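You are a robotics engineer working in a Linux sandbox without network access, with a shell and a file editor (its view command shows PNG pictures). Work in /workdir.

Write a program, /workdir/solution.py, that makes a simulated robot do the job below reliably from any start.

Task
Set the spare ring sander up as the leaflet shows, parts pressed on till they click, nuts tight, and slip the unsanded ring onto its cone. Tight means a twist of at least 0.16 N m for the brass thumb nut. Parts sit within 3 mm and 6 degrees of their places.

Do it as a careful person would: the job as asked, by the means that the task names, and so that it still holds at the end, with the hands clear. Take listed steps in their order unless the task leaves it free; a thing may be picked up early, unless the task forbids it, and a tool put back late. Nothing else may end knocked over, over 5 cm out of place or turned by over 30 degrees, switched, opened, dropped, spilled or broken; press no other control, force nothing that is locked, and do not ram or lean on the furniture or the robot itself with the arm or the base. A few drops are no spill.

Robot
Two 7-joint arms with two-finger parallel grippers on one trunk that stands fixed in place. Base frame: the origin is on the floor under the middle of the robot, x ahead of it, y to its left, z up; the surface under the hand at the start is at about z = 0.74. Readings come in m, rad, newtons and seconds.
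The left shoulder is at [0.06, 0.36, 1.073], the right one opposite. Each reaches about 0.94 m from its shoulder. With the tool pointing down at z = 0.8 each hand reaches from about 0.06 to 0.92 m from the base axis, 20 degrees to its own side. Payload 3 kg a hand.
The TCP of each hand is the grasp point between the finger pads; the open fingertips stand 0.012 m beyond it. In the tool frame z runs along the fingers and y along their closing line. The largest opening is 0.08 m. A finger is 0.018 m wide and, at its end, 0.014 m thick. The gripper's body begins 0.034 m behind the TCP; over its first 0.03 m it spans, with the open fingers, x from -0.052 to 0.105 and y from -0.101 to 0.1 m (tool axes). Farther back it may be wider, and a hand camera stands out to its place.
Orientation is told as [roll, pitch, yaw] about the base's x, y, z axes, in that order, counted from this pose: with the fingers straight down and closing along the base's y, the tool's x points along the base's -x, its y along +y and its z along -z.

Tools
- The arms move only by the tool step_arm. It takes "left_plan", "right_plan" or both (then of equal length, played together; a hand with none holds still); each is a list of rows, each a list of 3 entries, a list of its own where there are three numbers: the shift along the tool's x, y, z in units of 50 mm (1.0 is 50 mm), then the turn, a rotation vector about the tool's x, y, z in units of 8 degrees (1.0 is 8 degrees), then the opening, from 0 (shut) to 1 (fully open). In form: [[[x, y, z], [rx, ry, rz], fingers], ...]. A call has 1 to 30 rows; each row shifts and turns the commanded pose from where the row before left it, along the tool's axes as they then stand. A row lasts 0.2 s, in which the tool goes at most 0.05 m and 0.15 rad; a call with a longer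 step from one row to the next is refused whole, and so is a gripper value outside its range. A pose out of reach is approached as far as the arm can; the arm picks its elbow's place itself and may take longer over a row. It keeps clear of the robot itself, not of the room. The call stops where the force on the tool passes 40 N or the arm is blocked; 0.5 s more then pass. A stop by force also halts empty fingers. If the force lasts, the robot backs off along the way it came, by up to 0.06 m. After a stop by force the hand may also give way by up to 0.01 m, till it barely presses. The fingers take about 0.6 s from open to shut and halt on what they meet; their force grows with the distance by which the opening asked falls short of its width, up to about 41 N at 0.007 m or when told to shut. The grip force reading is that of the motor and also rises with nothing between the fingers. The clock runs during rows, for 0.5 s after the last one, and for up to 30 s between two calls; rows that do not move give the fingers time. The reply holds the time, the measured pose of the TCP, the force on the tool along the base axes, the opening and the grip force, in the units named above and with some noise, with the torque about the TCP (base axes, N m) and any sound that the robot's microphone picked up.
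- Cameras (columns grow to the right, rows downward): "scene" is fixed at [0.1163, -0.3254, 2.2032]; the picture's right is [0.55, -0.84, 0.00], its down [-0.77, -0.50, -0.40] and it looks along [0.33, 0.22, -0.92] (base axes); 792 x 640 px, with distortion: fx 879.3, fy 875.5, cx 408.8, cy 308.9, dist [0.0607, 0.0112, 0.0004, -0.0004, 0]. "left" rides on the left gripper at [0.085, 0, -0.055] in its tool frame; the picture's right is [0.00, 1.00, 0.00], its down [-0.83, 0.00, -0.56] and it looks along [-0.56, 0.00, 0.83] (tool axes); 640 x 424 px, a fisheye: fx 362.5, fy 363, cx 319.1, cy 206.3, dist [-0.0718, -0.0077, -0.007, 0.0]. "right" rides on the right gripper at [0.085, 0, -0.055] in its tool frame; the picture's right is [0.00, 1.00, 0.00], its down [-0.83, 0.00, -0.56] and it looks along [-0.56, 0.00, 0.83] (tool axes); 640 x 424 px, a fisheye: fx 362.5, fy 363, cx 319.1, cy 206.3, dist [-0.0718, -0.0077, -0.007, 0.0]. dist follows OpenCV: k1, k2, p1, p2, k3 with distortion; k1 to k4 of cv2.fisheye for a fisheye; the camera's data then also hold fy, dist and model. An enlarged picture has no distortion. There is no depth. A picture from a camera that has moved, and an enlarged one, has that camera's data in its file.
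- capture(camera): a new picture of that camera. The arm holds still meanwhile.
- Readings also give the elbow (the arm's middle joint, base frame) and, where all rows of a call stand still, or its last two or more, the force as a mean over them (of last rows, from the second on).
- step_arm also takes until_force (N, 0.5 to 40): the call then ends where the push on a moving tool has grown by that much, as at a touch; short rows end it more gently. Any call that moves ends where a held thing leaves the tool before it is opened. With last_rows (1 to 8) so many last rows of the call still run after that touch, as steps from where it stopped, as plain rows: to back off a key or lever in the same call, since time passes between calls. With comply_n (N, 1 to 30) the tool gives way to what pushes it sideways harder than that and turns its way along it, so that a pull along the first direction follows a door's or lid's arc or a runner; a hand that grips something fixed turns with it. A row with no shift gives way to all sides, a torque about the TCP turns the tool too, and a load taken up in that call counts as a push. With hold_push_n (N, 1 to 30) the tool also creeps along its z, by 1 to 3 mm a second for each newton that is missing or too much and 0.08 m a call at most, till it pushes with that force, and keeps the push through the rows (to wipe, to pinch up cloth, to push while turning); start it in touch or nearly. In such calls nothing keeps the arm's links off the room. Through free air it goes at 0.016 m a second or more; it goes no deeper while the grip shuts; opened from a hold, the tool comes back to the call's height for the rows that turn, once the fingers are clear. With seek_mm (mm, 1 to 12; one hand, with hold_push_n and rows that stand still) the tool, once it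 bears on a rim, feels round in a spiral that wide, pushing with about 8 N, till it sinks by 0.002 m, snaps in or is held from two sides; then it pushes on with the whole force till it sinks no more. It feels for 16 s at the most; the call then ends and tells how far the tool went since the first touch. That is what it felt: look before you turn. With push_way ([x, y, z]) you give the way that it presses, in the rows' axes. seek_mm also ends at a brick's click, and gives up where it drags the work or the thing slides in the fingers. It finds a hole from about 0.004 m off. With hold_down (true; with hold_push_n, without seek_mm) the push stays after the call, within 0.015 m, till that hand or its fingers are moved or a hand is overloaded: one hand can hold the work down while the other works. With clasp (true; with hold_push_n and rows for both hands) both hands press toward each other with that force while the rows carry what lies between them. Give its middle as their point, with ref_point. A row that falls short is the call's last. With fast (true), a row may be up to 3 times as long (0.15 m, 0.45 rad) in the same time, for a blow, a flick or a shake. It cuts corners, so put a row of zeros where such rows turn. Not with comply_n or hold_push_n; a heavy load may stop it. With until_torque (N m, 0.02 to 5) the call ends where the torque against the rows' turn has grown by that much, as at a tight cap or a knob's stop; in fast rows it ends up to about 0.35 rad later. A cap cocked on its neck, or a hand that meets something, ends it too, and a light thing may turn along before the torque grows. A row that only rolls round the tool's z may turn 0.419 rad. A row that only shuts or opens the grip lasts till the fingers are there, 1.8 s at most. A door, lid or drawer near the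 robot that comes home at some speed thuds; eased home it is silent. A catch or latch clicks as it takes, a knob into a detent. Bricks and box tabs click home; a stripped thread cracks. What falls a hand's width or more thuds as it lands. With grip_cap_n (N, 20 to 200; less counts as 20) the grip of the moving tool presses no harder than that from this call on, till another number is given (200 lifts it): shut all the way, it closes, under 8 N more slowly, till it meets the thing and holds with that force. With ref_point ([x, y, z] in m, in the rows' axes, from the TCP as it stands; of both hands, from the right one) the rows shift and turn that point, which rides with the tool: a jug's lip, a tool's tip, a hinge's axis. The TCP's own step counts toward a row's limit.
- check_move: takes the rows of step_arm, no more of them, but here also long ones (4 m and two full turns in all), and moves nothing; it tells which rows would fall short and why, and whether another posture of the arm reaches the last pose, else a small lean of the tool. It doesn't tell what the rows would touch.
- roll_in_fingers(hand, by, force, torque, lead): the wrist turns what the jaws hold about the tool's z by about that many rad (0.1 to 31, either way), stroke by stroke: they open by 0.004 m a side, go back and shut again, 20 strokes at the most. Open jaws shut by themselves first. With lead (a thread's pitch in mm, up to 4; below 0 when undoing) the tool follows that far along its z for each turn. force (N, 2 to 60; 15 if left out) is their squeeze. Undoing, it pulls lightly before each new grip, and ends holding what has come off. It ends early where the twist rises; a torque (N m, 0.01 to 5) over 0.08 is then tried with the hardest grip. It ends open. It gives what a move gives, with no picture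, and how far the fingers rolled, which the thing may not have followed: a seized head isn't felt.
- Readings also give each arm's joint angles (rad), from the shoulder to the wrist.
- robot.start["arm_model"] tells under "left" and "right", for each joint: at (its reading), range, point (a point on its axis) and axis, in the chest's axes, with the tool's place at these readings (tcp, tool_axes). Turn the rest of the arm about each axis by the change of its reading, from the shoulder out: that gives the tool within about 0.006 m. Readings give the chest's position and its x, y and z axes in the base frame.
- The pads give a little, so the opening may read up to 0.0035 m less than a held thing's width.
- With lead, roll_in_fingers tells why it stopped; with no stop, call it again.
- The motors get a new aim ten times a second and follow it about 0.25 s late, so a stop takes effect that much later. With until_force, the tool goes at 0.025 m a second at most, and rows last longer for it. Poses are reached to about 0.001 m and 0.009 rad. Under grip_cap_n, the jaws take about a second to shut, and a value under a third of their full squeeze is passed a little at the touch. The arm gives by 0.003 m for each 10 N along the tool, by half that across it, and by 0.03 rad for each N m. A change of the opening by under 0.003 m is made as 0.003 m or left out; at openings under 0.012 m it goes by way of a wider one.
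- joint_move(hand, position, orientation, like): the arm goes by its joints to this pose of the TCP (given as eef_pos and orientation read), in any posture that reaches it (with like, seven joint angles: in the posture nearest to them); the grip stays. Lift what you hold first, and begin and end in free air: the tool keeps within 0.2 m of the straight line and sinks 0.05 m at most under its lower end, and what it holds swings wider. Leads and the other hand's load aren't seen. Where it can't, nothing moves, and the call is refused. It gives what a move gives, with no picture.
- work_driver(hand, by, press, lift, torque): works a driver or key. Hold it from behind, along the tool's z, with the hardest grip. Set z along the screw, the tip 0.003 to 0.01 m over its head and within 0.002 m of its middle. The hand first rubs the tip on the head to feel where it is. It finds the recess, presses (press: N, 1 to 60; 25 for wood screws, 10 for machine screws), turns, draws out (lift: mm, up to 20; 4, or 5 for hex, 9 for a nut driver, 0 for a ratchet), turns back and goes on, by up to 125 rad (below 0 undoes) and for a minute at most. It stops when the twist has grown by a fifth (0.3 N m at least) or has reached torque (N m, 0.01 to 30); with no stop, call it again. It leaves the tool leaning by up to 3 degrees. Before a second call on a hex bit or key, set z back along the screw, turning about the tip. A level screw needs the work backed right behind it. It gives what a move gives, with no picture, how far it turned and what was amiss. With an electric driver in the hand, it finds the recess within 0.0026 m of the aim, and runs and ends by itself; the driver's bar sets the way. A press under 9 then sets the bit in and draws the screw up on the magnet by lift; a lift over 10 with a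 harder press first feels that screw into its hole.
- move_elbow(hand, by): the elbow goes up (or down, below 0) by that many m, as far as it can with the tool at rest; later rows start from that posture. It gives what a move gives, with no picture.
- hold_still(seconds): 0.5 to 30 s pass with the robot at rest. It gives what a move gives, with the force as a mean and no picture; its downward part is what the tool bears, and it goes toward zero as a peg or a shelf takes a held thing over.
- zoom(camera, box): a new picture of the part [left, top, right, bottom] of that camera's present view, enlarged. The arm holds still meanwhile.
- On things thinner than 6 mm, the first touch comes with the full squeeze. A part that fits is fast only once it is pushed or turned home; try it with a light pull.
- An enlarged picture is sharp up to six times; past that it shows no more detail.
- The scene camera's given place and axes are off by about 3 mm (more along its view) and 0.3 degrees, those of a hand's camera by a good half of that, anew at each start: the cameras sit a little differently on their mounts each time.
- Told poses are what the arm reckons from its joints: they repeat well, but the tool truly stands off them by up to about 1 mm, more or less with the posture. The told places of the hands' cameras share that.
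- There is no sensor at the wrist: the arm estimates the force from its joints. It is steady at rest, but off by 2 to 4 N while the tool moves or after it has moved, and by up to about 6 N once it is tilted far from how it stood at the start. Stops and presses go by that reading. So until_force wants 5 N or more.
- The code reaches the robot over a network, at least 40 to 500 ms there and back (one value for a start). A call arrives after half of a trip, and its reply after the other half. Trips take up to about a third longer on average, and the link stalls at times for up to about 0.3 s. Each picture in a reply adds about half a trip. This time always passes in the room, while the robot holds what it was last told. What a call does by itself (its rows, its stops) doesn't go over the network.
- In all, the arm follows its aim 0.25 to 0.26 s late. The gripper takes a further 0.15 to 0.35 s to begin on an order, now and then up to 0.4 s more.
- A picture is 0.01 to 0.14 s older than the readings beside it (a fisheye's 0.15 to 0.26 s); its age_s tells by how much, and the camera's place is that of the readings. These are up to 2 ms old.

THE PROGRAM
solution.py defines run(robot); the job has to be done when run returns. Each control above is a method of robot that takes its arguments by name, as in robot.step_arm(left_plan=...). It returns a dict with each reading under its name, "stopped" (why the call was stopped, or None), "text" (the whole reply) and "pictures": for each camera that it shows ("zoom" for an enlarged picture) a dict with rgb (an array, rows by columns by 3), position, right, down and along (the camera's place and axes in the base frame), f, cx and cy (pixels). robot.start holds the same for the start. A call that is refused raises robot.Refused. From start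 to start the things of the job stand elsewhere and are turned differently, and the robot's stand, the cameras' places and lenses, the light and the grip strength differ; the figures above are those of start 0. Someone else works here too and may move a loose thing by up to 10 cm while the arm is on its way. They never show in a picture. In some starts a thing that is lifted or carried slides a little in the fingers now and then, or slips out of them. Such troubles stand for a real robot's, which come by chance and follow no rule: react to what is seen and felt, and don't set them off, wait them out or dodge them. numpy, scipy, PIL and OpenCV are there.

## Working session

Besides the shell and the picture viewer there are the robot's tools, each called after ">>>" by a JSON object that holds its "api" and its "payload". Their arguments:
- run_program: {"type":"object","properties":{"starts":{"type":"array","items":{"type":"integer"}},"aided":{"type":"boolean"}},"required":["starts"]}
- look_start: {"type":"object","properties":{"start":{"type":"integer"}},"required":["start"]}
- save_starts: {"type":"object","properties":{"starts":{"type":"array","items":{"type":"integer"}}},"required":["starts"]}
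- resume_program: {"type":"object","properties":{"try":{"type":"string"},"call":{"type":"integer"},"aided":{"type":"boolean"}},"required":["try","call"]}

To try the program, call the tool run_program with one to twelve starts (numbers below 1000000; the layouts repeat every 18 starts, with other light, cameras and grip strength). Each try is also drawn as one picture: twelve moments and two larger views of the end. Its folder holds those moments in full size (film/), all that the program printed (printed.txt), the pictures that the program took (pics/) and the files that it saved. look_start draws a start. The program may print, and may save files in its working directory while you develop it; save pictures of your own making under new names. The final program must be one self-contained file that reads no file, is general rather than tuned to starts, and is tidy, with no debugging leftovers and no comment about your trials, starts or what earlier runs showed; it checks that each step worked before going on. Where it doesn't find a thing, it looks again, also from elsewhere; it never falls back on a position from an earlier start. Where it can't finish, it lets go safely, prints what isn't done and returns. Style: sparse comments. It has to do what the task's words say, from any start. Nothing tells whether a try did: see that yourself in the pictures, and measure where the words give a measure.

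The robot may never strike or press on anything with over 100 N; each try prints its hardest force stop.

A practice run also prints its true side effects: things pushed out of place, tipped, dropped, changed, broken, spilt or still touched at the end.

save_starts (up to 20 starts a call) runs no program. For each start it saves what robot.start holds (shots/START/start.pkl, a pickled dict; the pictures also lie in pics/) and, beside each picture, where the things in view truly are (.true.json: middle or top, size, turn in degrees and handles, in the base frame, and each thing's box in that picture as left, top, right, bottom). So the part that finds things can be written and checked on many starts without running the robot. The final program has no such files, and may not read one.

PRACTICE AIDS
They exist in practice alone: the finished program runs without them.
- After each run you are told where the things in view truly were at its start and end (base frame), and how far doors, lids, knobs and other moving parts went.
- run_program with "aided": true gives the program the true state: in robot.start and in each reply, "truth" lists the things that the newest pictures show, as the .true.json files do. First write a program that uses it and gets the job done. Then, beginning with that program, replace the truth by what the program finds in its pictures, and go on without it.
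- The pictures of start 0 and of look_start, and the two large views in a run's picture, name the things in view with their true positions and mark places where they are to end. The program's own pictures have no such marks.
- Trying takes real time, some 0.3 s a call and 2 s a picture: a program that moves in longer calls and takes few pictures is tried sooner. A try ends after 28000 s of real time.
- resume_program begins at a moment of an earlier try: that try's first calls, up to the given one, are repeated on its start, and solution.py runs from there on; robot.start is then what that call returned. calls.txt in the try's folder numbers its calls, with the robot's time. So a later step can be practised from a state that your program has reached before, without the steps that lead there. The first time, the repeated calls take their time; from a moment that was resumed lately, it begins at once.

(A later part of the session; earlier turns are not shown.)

View /workdir/pics/m_scene0.png

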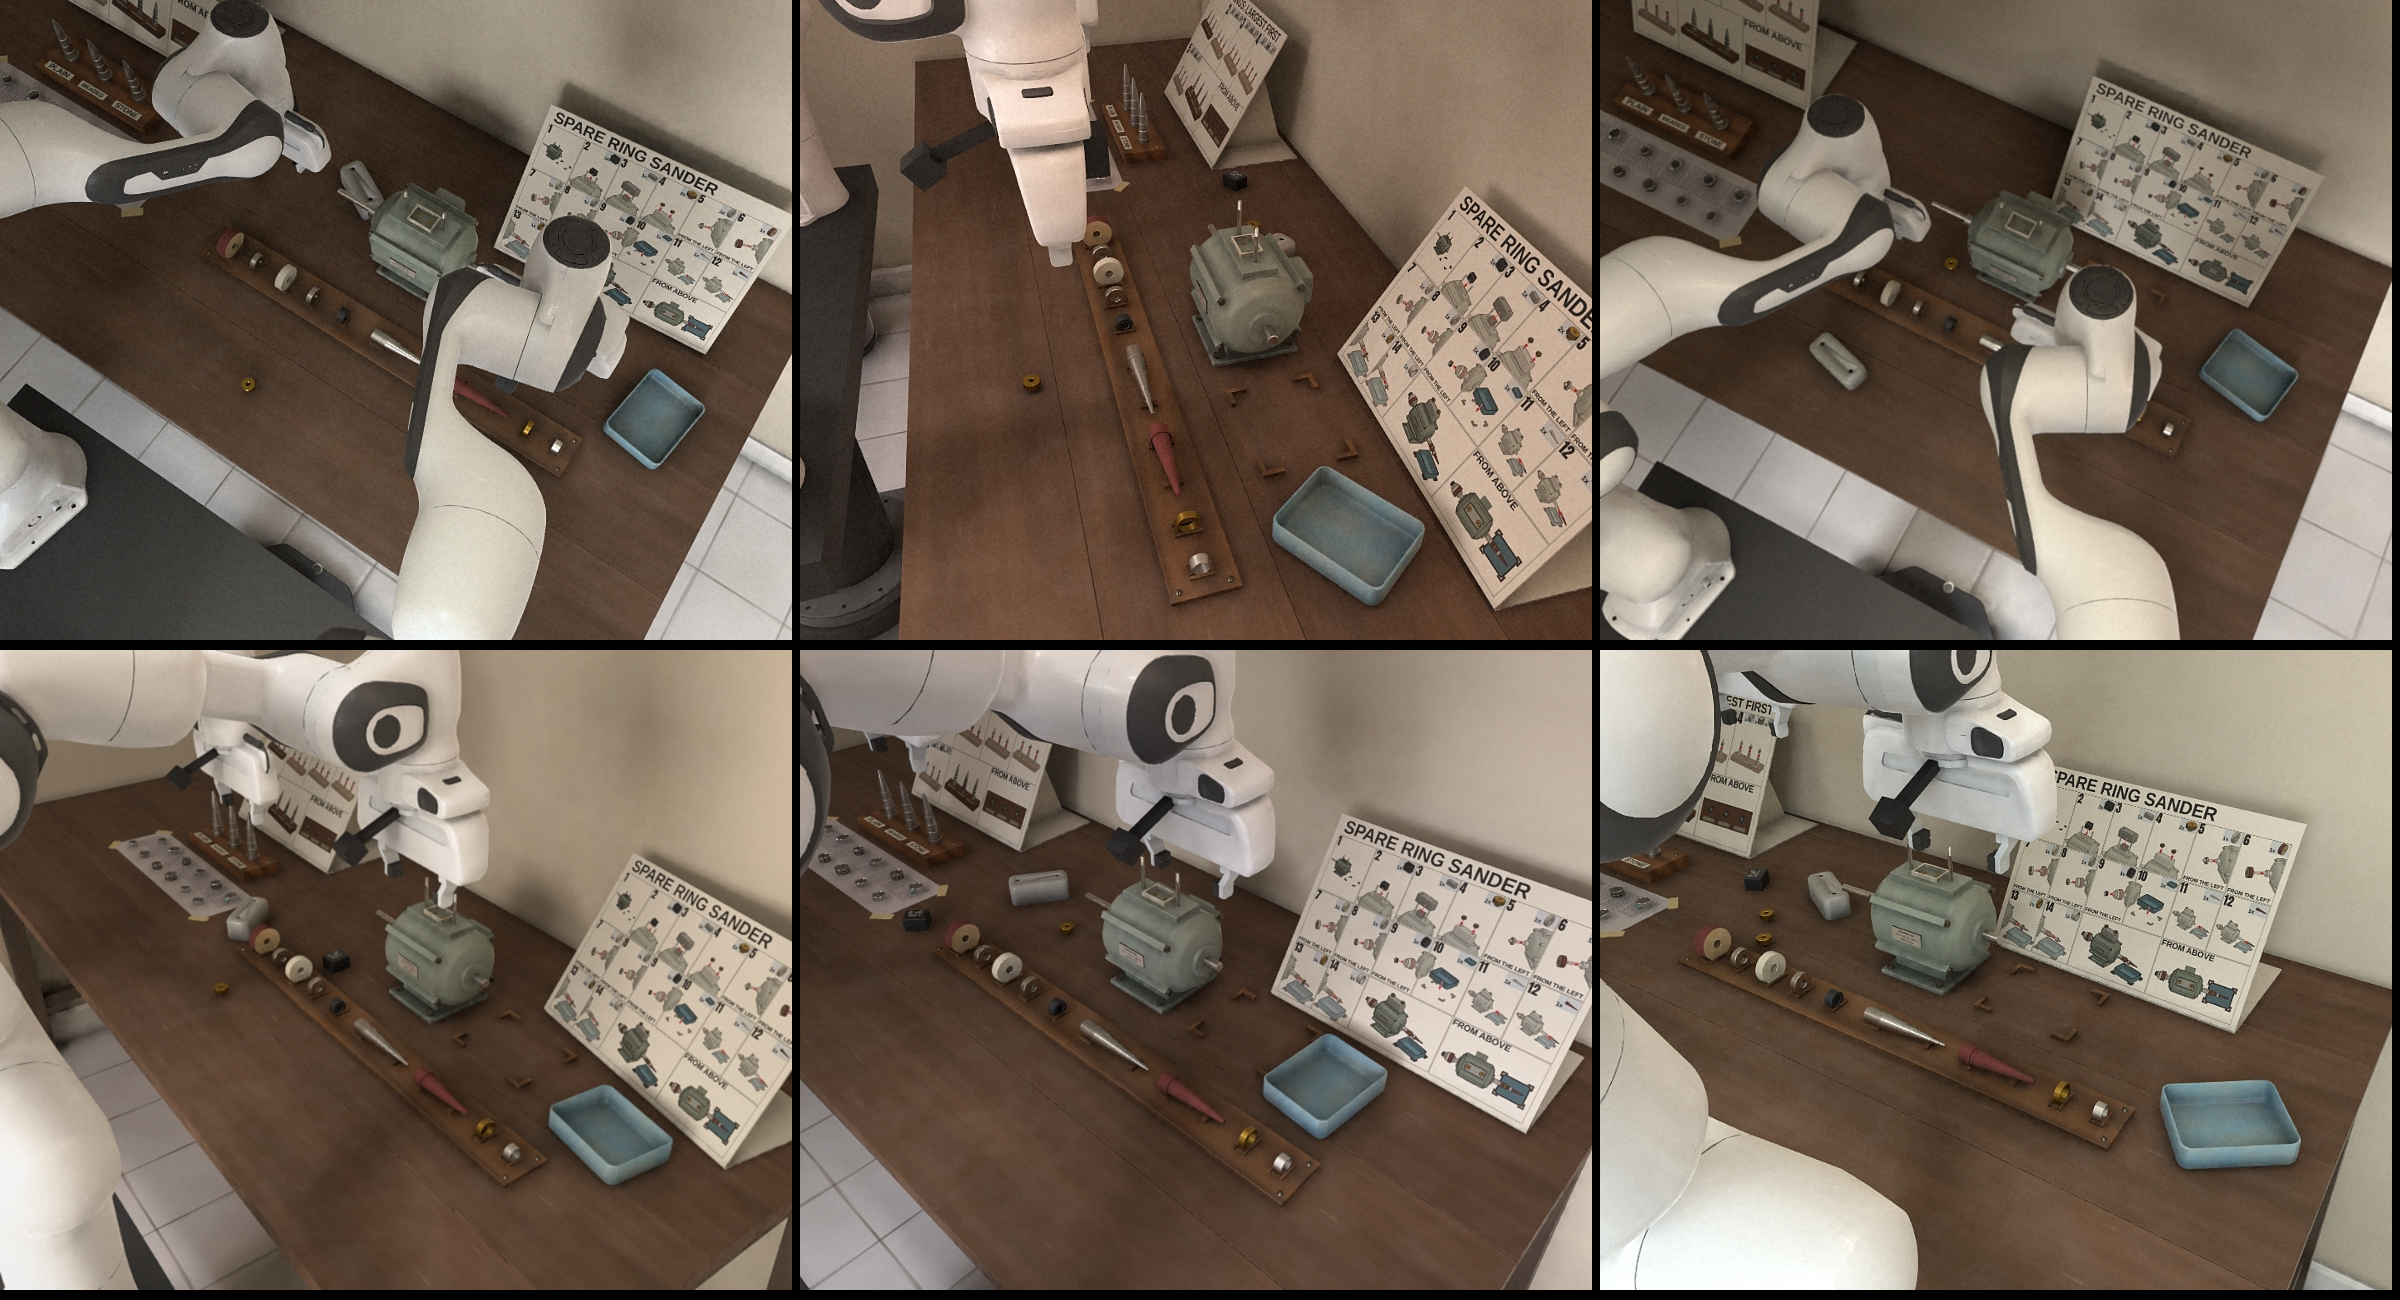

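View /workdir/pics/m_scene1.png

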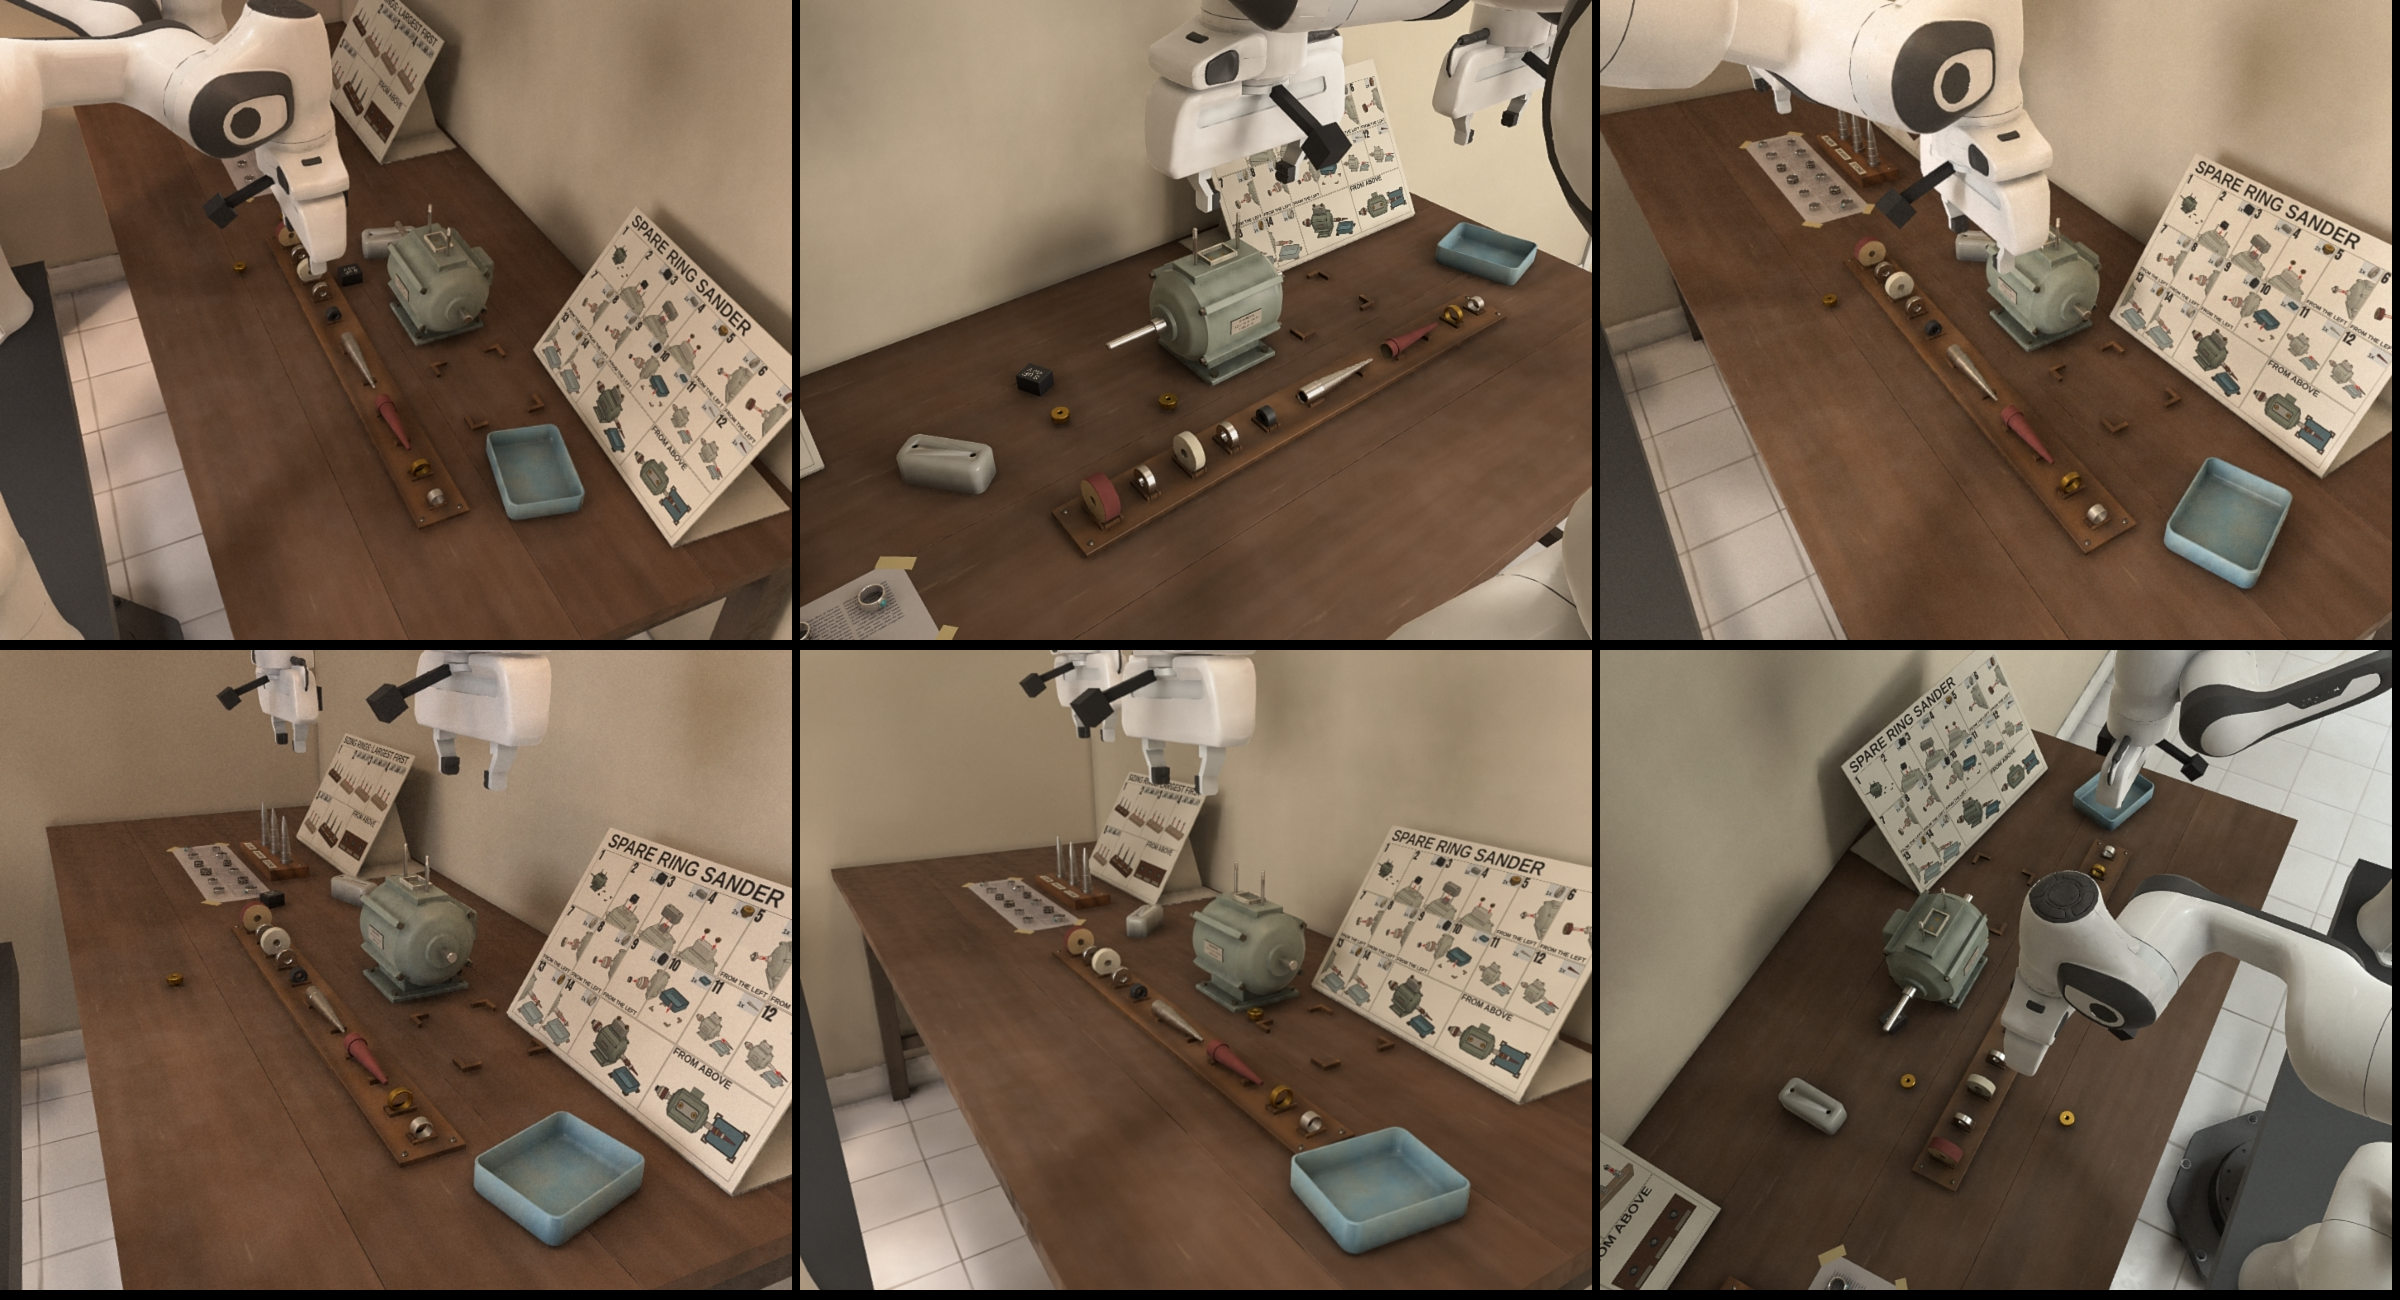

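View /workdir/pics/m_scene2.png

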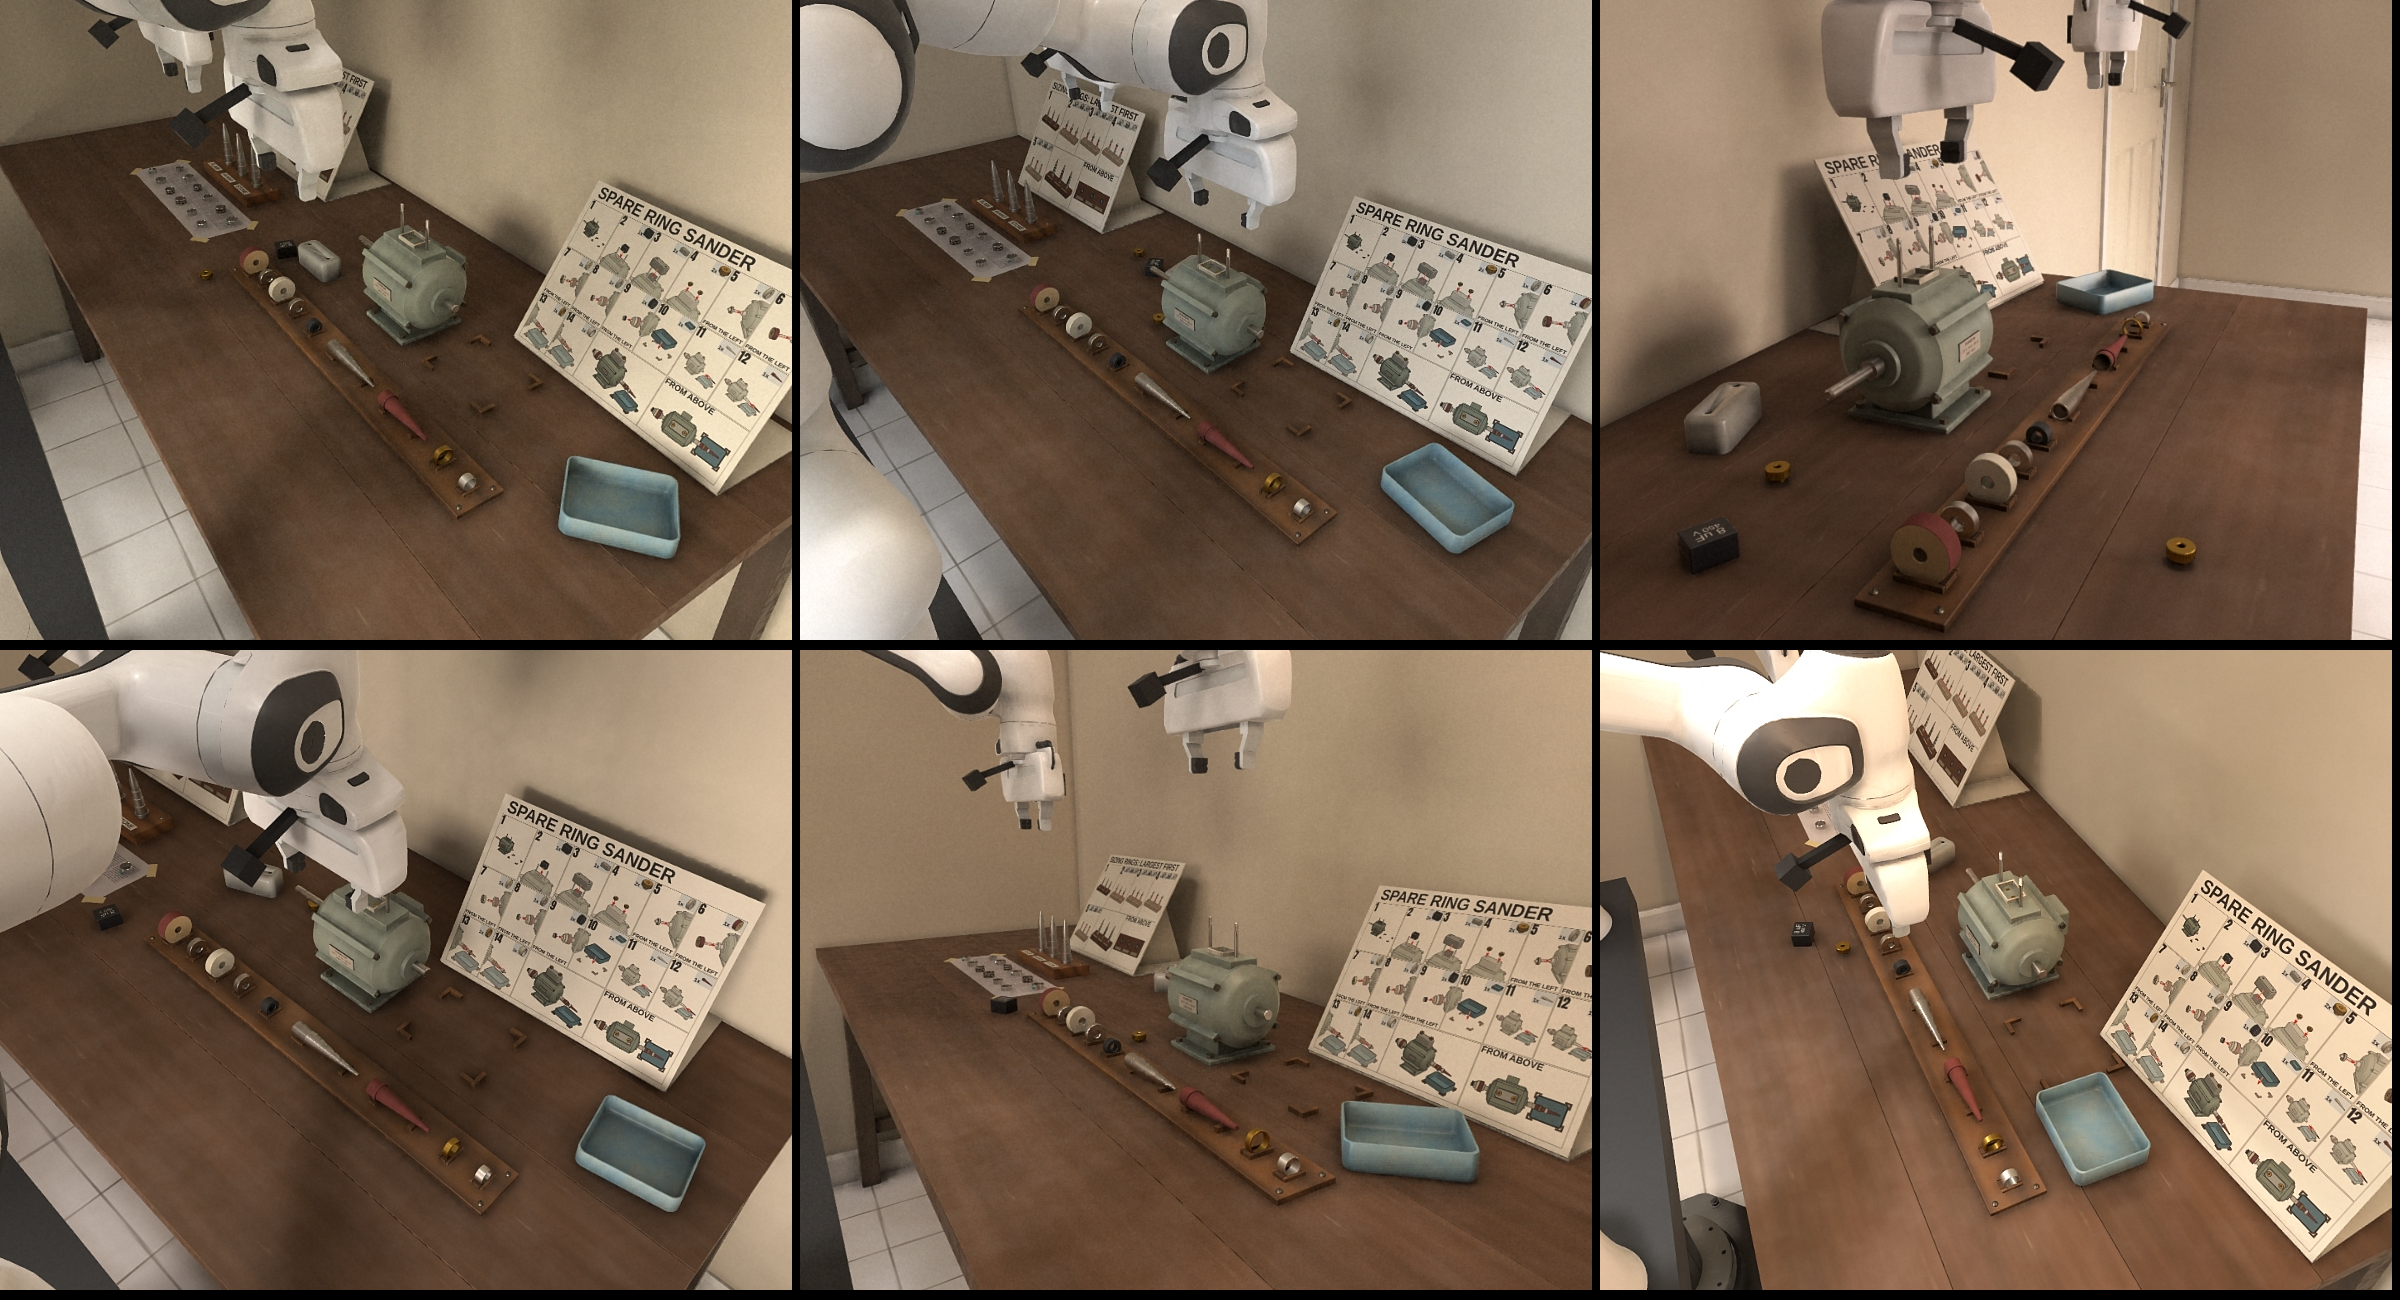

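```bash
cd /workdir; cat > solution.py <<'E'
import numpy as np
from PIL import Image
def run(robot):
    print(dir(robot))
    p=robot.start['pictures']['scene']
    r=robot.zoom(camera='scene',box=[430,130,792,450])
    print(r['text'])
    print({k:(v if k!='rgb' else v.shape) for k,v in r['pictures']['zoom'].items()})
    for box in ([470,150,630,290],[590,190,770,340],[430,240,600,400],[550,280,730,450]):
        r=robot.zoom(camera='scene',box=box)
E
```

```text
(no output)
```

>>> {"api": "run_program", "payload": {"starts": [15], "aided": true}}

```text
start 15: the program ran to its end; ended at 2 s after 5 calls; force stops 0; side effects: none; picture: runs/002_start15/film.png
truly, at the start (base frame, m): blue dust pan middle [0.734, -0.508, 0.758], turned -80.0 degrees; unsanded ring middle [0.562, -0.38, 0.759], turned 90.0 degrees; steel flange middle [0.562, 0.12, 0.765], turned -90.0 degrees; emery drum middle [0.562, 0.305, 0.774], turned -90.0 degrees; hard felt wheel middle [0.562, 0.18, 0.772], turned -90.0 degrees; steel flange middle [0.562, 0.245, 0.765], turned -90.0 degrees; capacitor cover middle [0.754, 0.335, 0.761], turned -68.0 degrees; steel taper middle [0.562, -0.077, 0.76], turned -118.0 degrees; sandpaper cone middle [0.562, -0.23, 0.761], turned 90.0 degrees; brass clamp ring middle [0.562, -0.325, 0.762], turned -180.0 degrees; black locking collar middle [0.562, 0.055, 0.761], turned 0.0 degrees; black capacitor middle [0.508, 0.436, 0.753], turned -15.0 degrees; brass thumb nut middle [0.787, 0.201, 0.748], turned -81.0 degrees; brass thumb nut middle [0.843, 0.118, 0.748], turned 133.0 degrees
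truly, at the end (base frame, m): blue dust pan middle [0.734, -0.508, 0.758], turned -80.0 degrees; unsanded ring middle [0.562, -0.38, 0.759], turned 90.0 degrees; steel flange middle [0.562, 0.12, 0.765], turned -90.0 degrees; emery drum middle [0.562, 0.305, 0.774], turned -90.0 degrees; hard felt wheel middle [0.562, 0.18, 0.772], turned -90.0 degrees; steel flange middle [0.562, 0.245, 0.765], turned -90.0 degrees; capacitor cover middle [0.754, 0.335, 0.761], turned -68.0 degrees; steel taper middle [0.562, -0.077, 0.76], turned -118.0 degrees; sandpaper cone middle [0.562, -0.23, 0.761], turned 90.0 degrees; brass clamp ring middle [0.562, -0.325, 0.762], turned -180.0 degrees; black locking collar middle [0.562, 0.055, 0.761], turned 0.0 degrees; black capacitor middle [0.508, 0.436, 0.753], turned -15.0 degrees; brass thumb nut middle [0.787, 0.201, 0.748], turned -81.0 degrees; brass thumb nut middle [0.843, 0.118, 0.748], turned 133.0 degrees
['Refused', '__class__', '__delattr__', '__dict__', '__dir__', '__doc__', '__eq__', '__firstlineno__', '__format__', '__ge__', '__getattr__', '__getattribute__', '__getstate__', '__gt__', '__hash__', '__init__', '__init_subclass__', '__le__', '__lt__', '__module__', '__ne__', '__new__', '__reduce__', '__reduce_ex__', '__repr__', '__setattr__', '__sizeof__', '__static_attributes__', '__str__', '__subclasshook__', '__weakref__', '_answer', '_n', 'start']
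1.99 times; it has an f, cx and cy of its own
{'position': array([ 0.0949, -0.6782,  1.6654]), 'right': array([ 0.6846, -0.7289,  0.    ]), 'down': array([-0.5064, -0.4755, -0.7193]), 'along': array([ 0.5244,  0.4924, -0.6947]), 'f': 1551.2, 'cx': -1.6, 'cy': 356.9, 'age_s': 0.019, 'rgb': (639, 792, 3)}
```

```bash
cd /workdir; ls -R runs/002_start15; cat runs/002_start15/calls.txt
```

```text
runs/002_start15:
calls.txt
film
film.png
pics
printed.txt
solution.py

runs/002_start15/film:
00_0s.png
01_0s.png
02_0s.png
03_0s.png
04_0s.png
05_0s.png
06_2s.png
07_2s.png
08_2s.png
09_2s.png
10_2s.png
11_2s.png

runs/002_start15/pics:
000_left.json
000_left.png
000_right.json
000_right.png
000_scene.json
000_scene.png
001_zoom.json
001_zoom.png
002_zoom.json
002_zoom.png
003_zoom.json
003_zoom.png
004_zoom.json
004_zoom.png
005_zoom.json
005_zoom.png
1 0.2 s zoom
2 0.5 s zoom
3 0.8 s zoom
4 1.2 s zoom
5 1.6 s zoom
```

View /workdir/runs/002_start15/film.png

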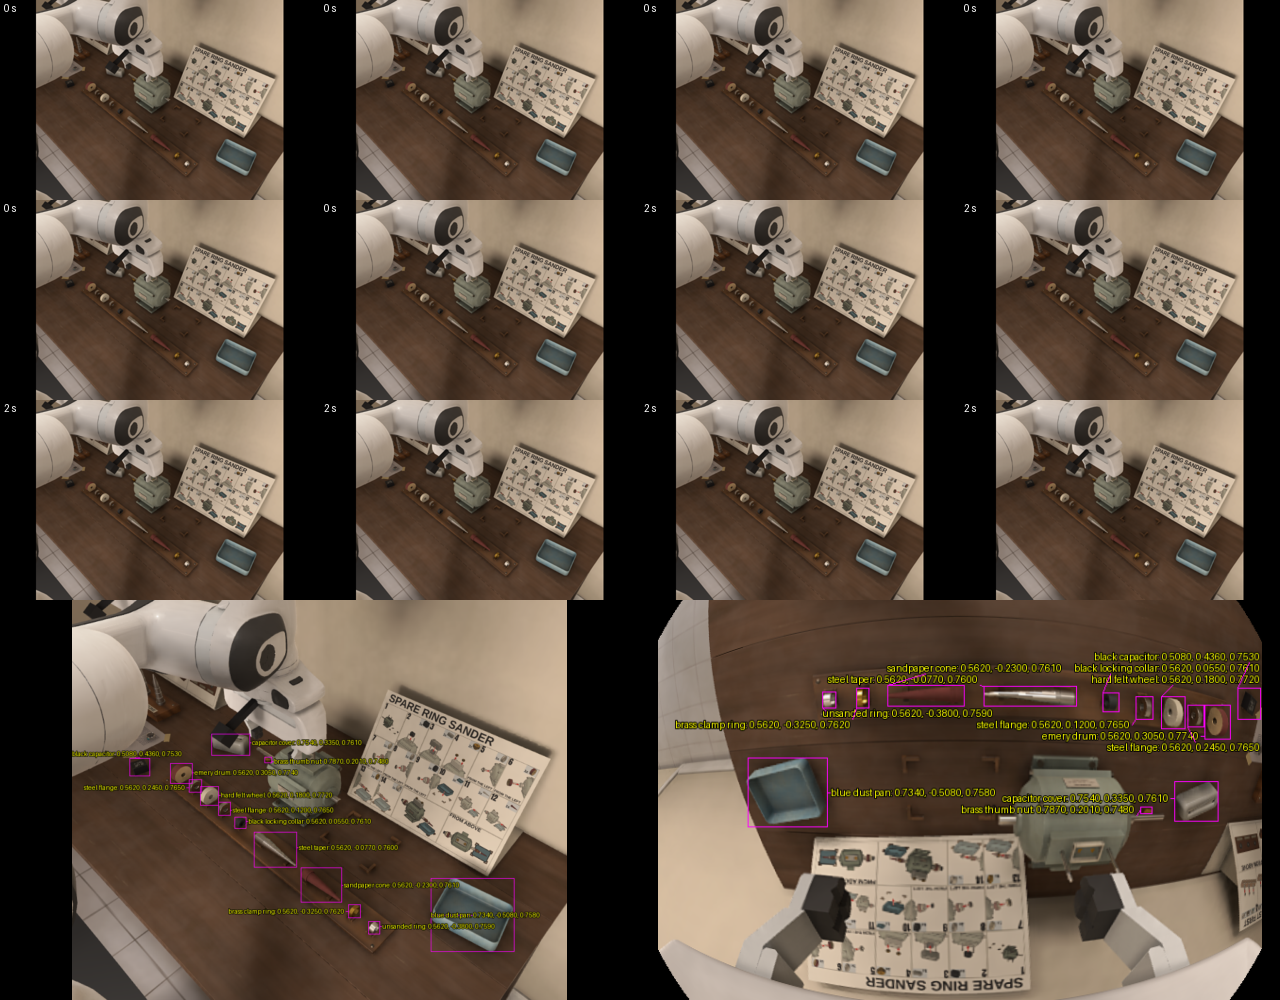

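```bash
cd /workdir; python3 - <<'E'
from PIL import Image
ims=[Image.open(f'runs/002_start15/pics/00{i}_zoom.png').convert('RGB') for i in range(2,6)]
print([i.size for i in ims])
W=Image.new('RGB',(1600,1300))
for k,im in enumerate(ims): W.paste(im,((k%2)*800,(k//2)*650))
W.save('pics/leaf.png')
E
```

```text
[(792, 639), (792, 639), (792, 639), (792, 639)]
```

View /workdir/pics/leaf.png

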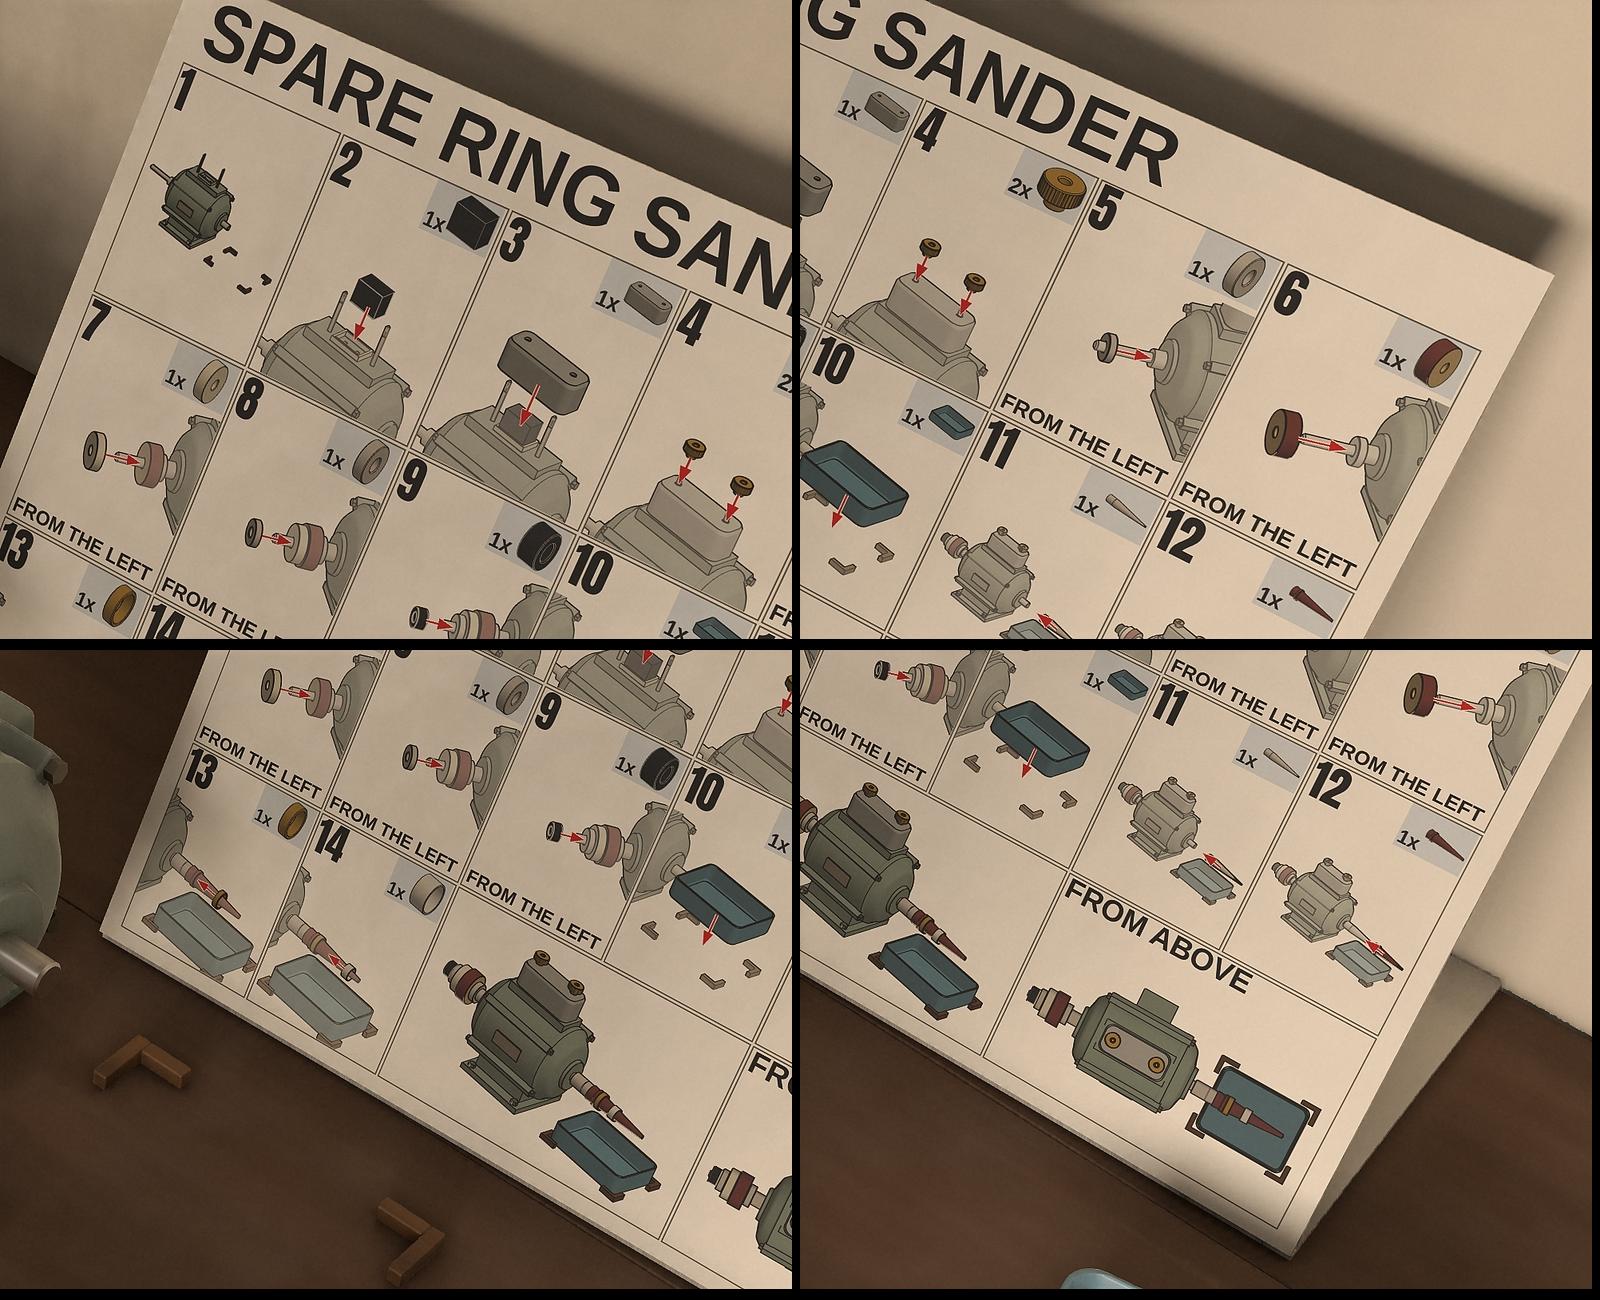

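```bash
mkdir -p /workdir/dev; cd /workdir; cat > dev/lib0.py <<'E'
import json, time
import numpy as np, cv2
from scipy.spatial.transform import Rotation as Rot
np.set_printoptions(precision=4, suppress=True, linewidth=160)
R0 = np.diag([-1., 1., -1.])
def ori(roll=0, pitch=0, yaw=0):
    return Rot.from_euler('xyz', [roll, pitch, yaw], degrees=True).as_matrix() @ R0
def yp(yaw=0, tilt=0):
    """yaw about base z, then tilt about the tool's y"""
    return Rot.from_euler('z', yaw, degrees=True).as_matrix() @ R0 @ Rot.from_euler('y', tilt, degrees=True).as_matrix()
def project(pic, P):
    P = np.atleast_2d(P) - pic['position']
    x, y, z = P @ pic['right'], P @ pic['down'], P @ pic['along']
    m = pic.get('model'); fy = pic.get('fy', pic['f'])
    if m == 'fisheye':
        r = np.hypot(x, y) + 1e-12; t = np.arctan2(r, z); k = pic['dist']
        s = t * (1 + k[0]*t**2 + k[1]*t**4 + k[2]*t**6 + k[3]*t**8) / r
        u, v = x*s, y*s
    elif m == 'radial':
        a, b = x/z, y/z; k1, k2, p1, p2, k3 = pic['dist']; r2 = a*a+b*b
        s = 1 + k1*r2 + k2*r2**2 + k3*r2**3
        u = a*s + 2*p1*a*b + p2*(r2+2*a*a); v = b*s + p1*(r2+2*b*b) + 2*p2*a*b
    else:
        u, v = x/z, y/z
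    return np.c_[u*pic['f']+pic['cx'], v*fy+pic['cy']]
class Arm:
    def __init__(s, robot, side):
        s.robot, s.side = robot, side
        s.take(robot.start); s.grip = min(1., s.opening/0.08)
    def take(s, r):
        s.r = r
        if s.side+'_eef_pos' in r:
            s.p = np.array(r[s.side+'_eef_pos']); s.R = Rot.from_euler('xyz', r[s.side+'_orientation']).as_matrix() @ R0
            s.opening = r[s.side+'_opening']; s.F = np.array(r[s.side+'_ft_force']); s.q = r.get(s.side+'_joint angles')
        return r
    def rows(s, way, grip=None, step=0.04, turn=0.12):
        g = s.grip if grip is None else grip
        p, R = s.p, s.R; out = []
        for P, Q in way:
            P = np.array(P, float); Q = R if Q is None else Q
            rv = Rot.from_matrix(R.T @ Q).as_rotvec()
            n = max(1, int(np.ceil(max(np.linalg.norm(P-p)/step, np.linalg.norm(rv)/turn))))
            dR = Rot.from_rotvec(rv/n).as_matrix()
            for i in range(n):
                out.append([(R.T @ (P-p)/n/0.05).tolist(), (rv/n/np.radians(8)).tolist(), g]); R = R @ dR
            p = P
        s.grip = g
        return out
    def play(s, rows, **kw):
        for i in range(0, len(rows), 30):
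            r = s.take(s.robot.step_arm(**{s.side+'_plan': rows[i:i+30]}, **kw))
            if r['stopped']: print('STOPPED', r['stopped']); break
        return r
    def go(s, P, Q=None, grip=None, step=0.04, turn=0.12, **kw):
        return s.play(s.rows([(P, Q)], grip, step, turn), **kw)
    def still(s, n=1, grip=None, **kw):
        if grip is not None: s.grip = grip
        return s.play([[[0,0,0],[0,0,0],s.grip]]*n, **kw)
    def cap(s):
        s.pic = s.robot.capture(camera=s.side)['pictures'][s.side]; return s.pic
    def zoom(s, P, k=4, pic=None):
        pic = pic or s.cap()
        u, v = project(pic, P)[0]; h, w = pic['rgb'].shape[:2]
        bw, bh = w/k/2, h/k/2
        u = min(max(u, bw), w-bw); v = min(max(v, bh), h-bh)
        r = s.robot.zoom(camera=s.side, box=[int(u-bw), int(v-bh), int(u+bw), int(v+bh)])
        return r['pictures']['zoom']
def truth(r, name):
    return [t for t in r['truth'] if t['name'] == name]
E
cat > dev/e1.py <<'E'
def run(robot):
    L, Rr = Arm(robot,'left'), Arm(robot,'right')
    print(type(robot.start['truth']), robot.start['truth'][:1])
    t0=time.time()
    r = L.go([0.70,0.0,1.10], yp(0)) if False else None
    r = Rr.go([0.55,-0.40,1.12], yp(0)); print(r['text']); print(r.keys(), r['pictures'].keys(), time.time()-t0)
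    r = L.go([0.70,0.05,1.05], yp(0)); print(r['text'], time.time()-t0)
    pic=L.cap(); print(time.time()-t0)
    z=L.zoom([0.75,0.02,0.88],2,pic); print({k:v for k,v in z.items() if k!='rgb'}, time.time()-t0)
    r = L.go([0.75,0.22,0.98], yp(-90)); print(r['text'], time.time()-t0)
    pic=L.cap()
    z=L.zoom([0.75,0.15,0.83],2,pic); print({k:v for k,v in z.items() if k!='rgb'}, time.time()-t0)
    for i in range(4):
        r=L.still(1); print(L.p, r['time_s'], r['pictures'].keys(), time.time()-t0)
E
cat dev/lib0.py dev/e1.py > solution.py
```

```text
(no output)
```

>>> {"api": "run_program", "payload": {"starts": [0], "aided": true}}

```text
start 0: the program ran to its end; ended at 13 s after 11 calls; force stops 0; side effects: none; picture: runs/003_start0/film.png
truly, at the start (base frame, m): blue dust pan middle [0.694, -0.442, 0.758], turned -9.0 degrees; unsanded ring middle [0.562, -0.33, 0.759], turned 90.0 degrees; steel flange middle [0.562, 0.17, 0.765], turned -90.0 degrees; emery drum middle [0.562, 0.355, 0.774], turned -90.0 degrees; hard felt wheel middle [0.562, 0.23, 0.772], turned -90.0 degrees; steel flange middle [0.562, 0.295, 0.765], turned -90.0 degrees; capacitor cover middle [0.794, 0.223, 0.761], turned 61.0 degrees; steel taper middle [0.562, -0.027, 0.76], turned -118.0 degrees; sandpaper cone middle [0.562, -0.18, 0.761], turned 90.0 degrees; brass clamp ring middle [0.562, -0.275, 0.762], turned -180.0 degrees; black locking collar middle [0.562, 0.105, 0.761], turned 0.0 degrees; black capacitor middle [0.82, 0.389, 0.753], turned -22.0 degrees; brass thumb nut middle [0.723, 0.422, 0.748], turned 116.0 degrees; brass thumb nut middle [0.367, 0.169, 0.748], turned 14.0 degrees
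truly, at the end (base frame, m): blue dust pan middle [0.694, -0.442, 0.758], turned -9.0 degrees; unsanded ring middle [0.562, -0.33, 0.759], turned 90.0 degrees; steel flange middle [0.562, 0.17, 0.765], turned -90.0 degrees; emery drum middle [0.562, 0.355, 0.774], turned -90.0 degrees; hard felt wheel middle [0.562, 0.23, 0.772], turned -90.0 degrees; steel flange middle [0.562, 0.295, 0.765], turned -90.0 degrees; capacitor cover middle [0.794, 0.223, 0.761], turned 61.0 degrees; steel taper middle [0.562, -0.027, 0.76], turned -118.0 degrees; sandpaper cone middle [0.562, -0.18, 0.761], turned 90.0 degrees; brass clamp ring middle [0.562, -0.275, 0.762], turned -180.0 degrees; black locking collar middle [0.562, 0.105, 0.761], turned 0.0 degrees; black capacitor middle [0.82, 0.389, 0.753], turned -22.0 degrees; brass thumb nut middle [0.723, 0.422, 0.748], turned 116.0 degrees; brass thumb nut middle [0.367, 0.169, 0.748], turned 14.0 degrees
's z of", 'chest position', 'chest axes', 'truth', 'pictures']) dict_keys([]) 3.1668388843536377
time_s: 3.7
left_eef_pos: [0.6995, 0.0497, 1.0509]
left_orientation: [0.002, 0.0, 0.002]
left_ft_force: [1.4, 0.5, -0.5]
left_ft_torque: [0.07, 0.15, 0.01]
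left_opening: 0.0799
left_gripper_force: 0.1
left_joint angles: [0.344, 0.543, 0.145, 1.354, -0.08, 1.25, 0.496]
left_elbow: [0.2759, 0.27, 1.301]
right_eef_pos: [0.5501, -0.3998, 1.1203]
right_orientation: [0.0, 0.0, 0.0]
right_ft_force: [-0.6, 0.8, 0.7]
right_ft_torque: [-0.15, -0.13, -0.02]
right_opening: 0.0799
right_gripper_force: 0.0
right_joint angles: [-0.003, -0.202, -0.073, 2.168, -0.016, 1.175, -0.068]
right_elbow: [0.0772, -0.3661, 1.399]
left joints allow a turn about the tool's z of: [4.363, -1.745]
chest position: [-0.0001, 0.0002, 1.0731]
chest axes: [[1.0, -0.0001, 0.0002], [0.0001, 1.0, -0.0002], [-0.0002, 0.0002, 1.0]] 6.783098220825195
8.74331283569336
{'position': array([0.6147, 0.0494, 1.1052]), 'right': array([-0.003 ,  1.    , -0.0022]), 'down': array([0.8269, 0.0037, 0.5624]), 'along': array([ 0.5624, -0.0001, -0.8269]), 'f': 611.1, 'cx': 417.8, 'cy': 367.5, 'age_s': 0.163} 11.253893852233887
time_s: 8.1
left_eef_pos: [0.7498, 0.2195, 0.9789]
left_orientation: [0.002, -0.007, -1.58]
left_ft_force: [0.2, -0.9, -0.3]
left_ft_torque: [-0.03, 0.06, 0.15]
left_opening: 0.0799
left_gripper_force: 0.0
left_joint angles: [-0.056, 0.588, 0.323, 1.501, -0.194, 1.084, -1.272]
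left_elbow: [0.3011, 0.3471, 1.2931]
right_eef_pos: [0.5502, -0.4002, 1.1201]
right_orientation: [0.0, 0.0, 0.0]
right_ft_force: [-0.4, 0.5, 0.4]
right_ft_torque: [-0.13, -0.03, -0.07]
right_opening: 0.0799
right_gripper_force: 0.0
right_joint angles: [-0.003, -0.202, -0.073, 2.168, -0.016, 1.175, -0.07]
right_elbow: [0.0772, -0.3661, 1.399]
left joints allow a turn about the tool's z of: [2.618, -3.665]
chest position: [-0.0, -0.0001, 1.0731]
chest axes: [[1.0, 0.0, 0.0001], [0.0, 1.0, 0.0001], [-0.0001, -0.0001, 1.0]] 16.42902445793152
{'position': array([0.7515, 0.3055, 1.0333]), 'right': array([ 1.    , -0.0032,  0.002 ]), 'down': array([-0.0038, -0.8227,  0.5684]), 'along': array([-0.0001, -0.5684, -0.8227]), 'f': 628.9, 'cx': 324.9, 'cy': 284.0, 'age_s': 0.185} 21.65160584449768
[0.7507 0.22   0.9785] 10.0 dict_keys([]) 23.13913059234619
[0.7507 0.22   0.9785] 11.0 dict_keys([]) 24.48490834236145
[0.7507 0.22   0.9785] 11.9 dict_keys([]) 25.914093255996704
[0.7507 0.22   0.9785] 12.9 dict_keys([]) 27.312021493911743
```

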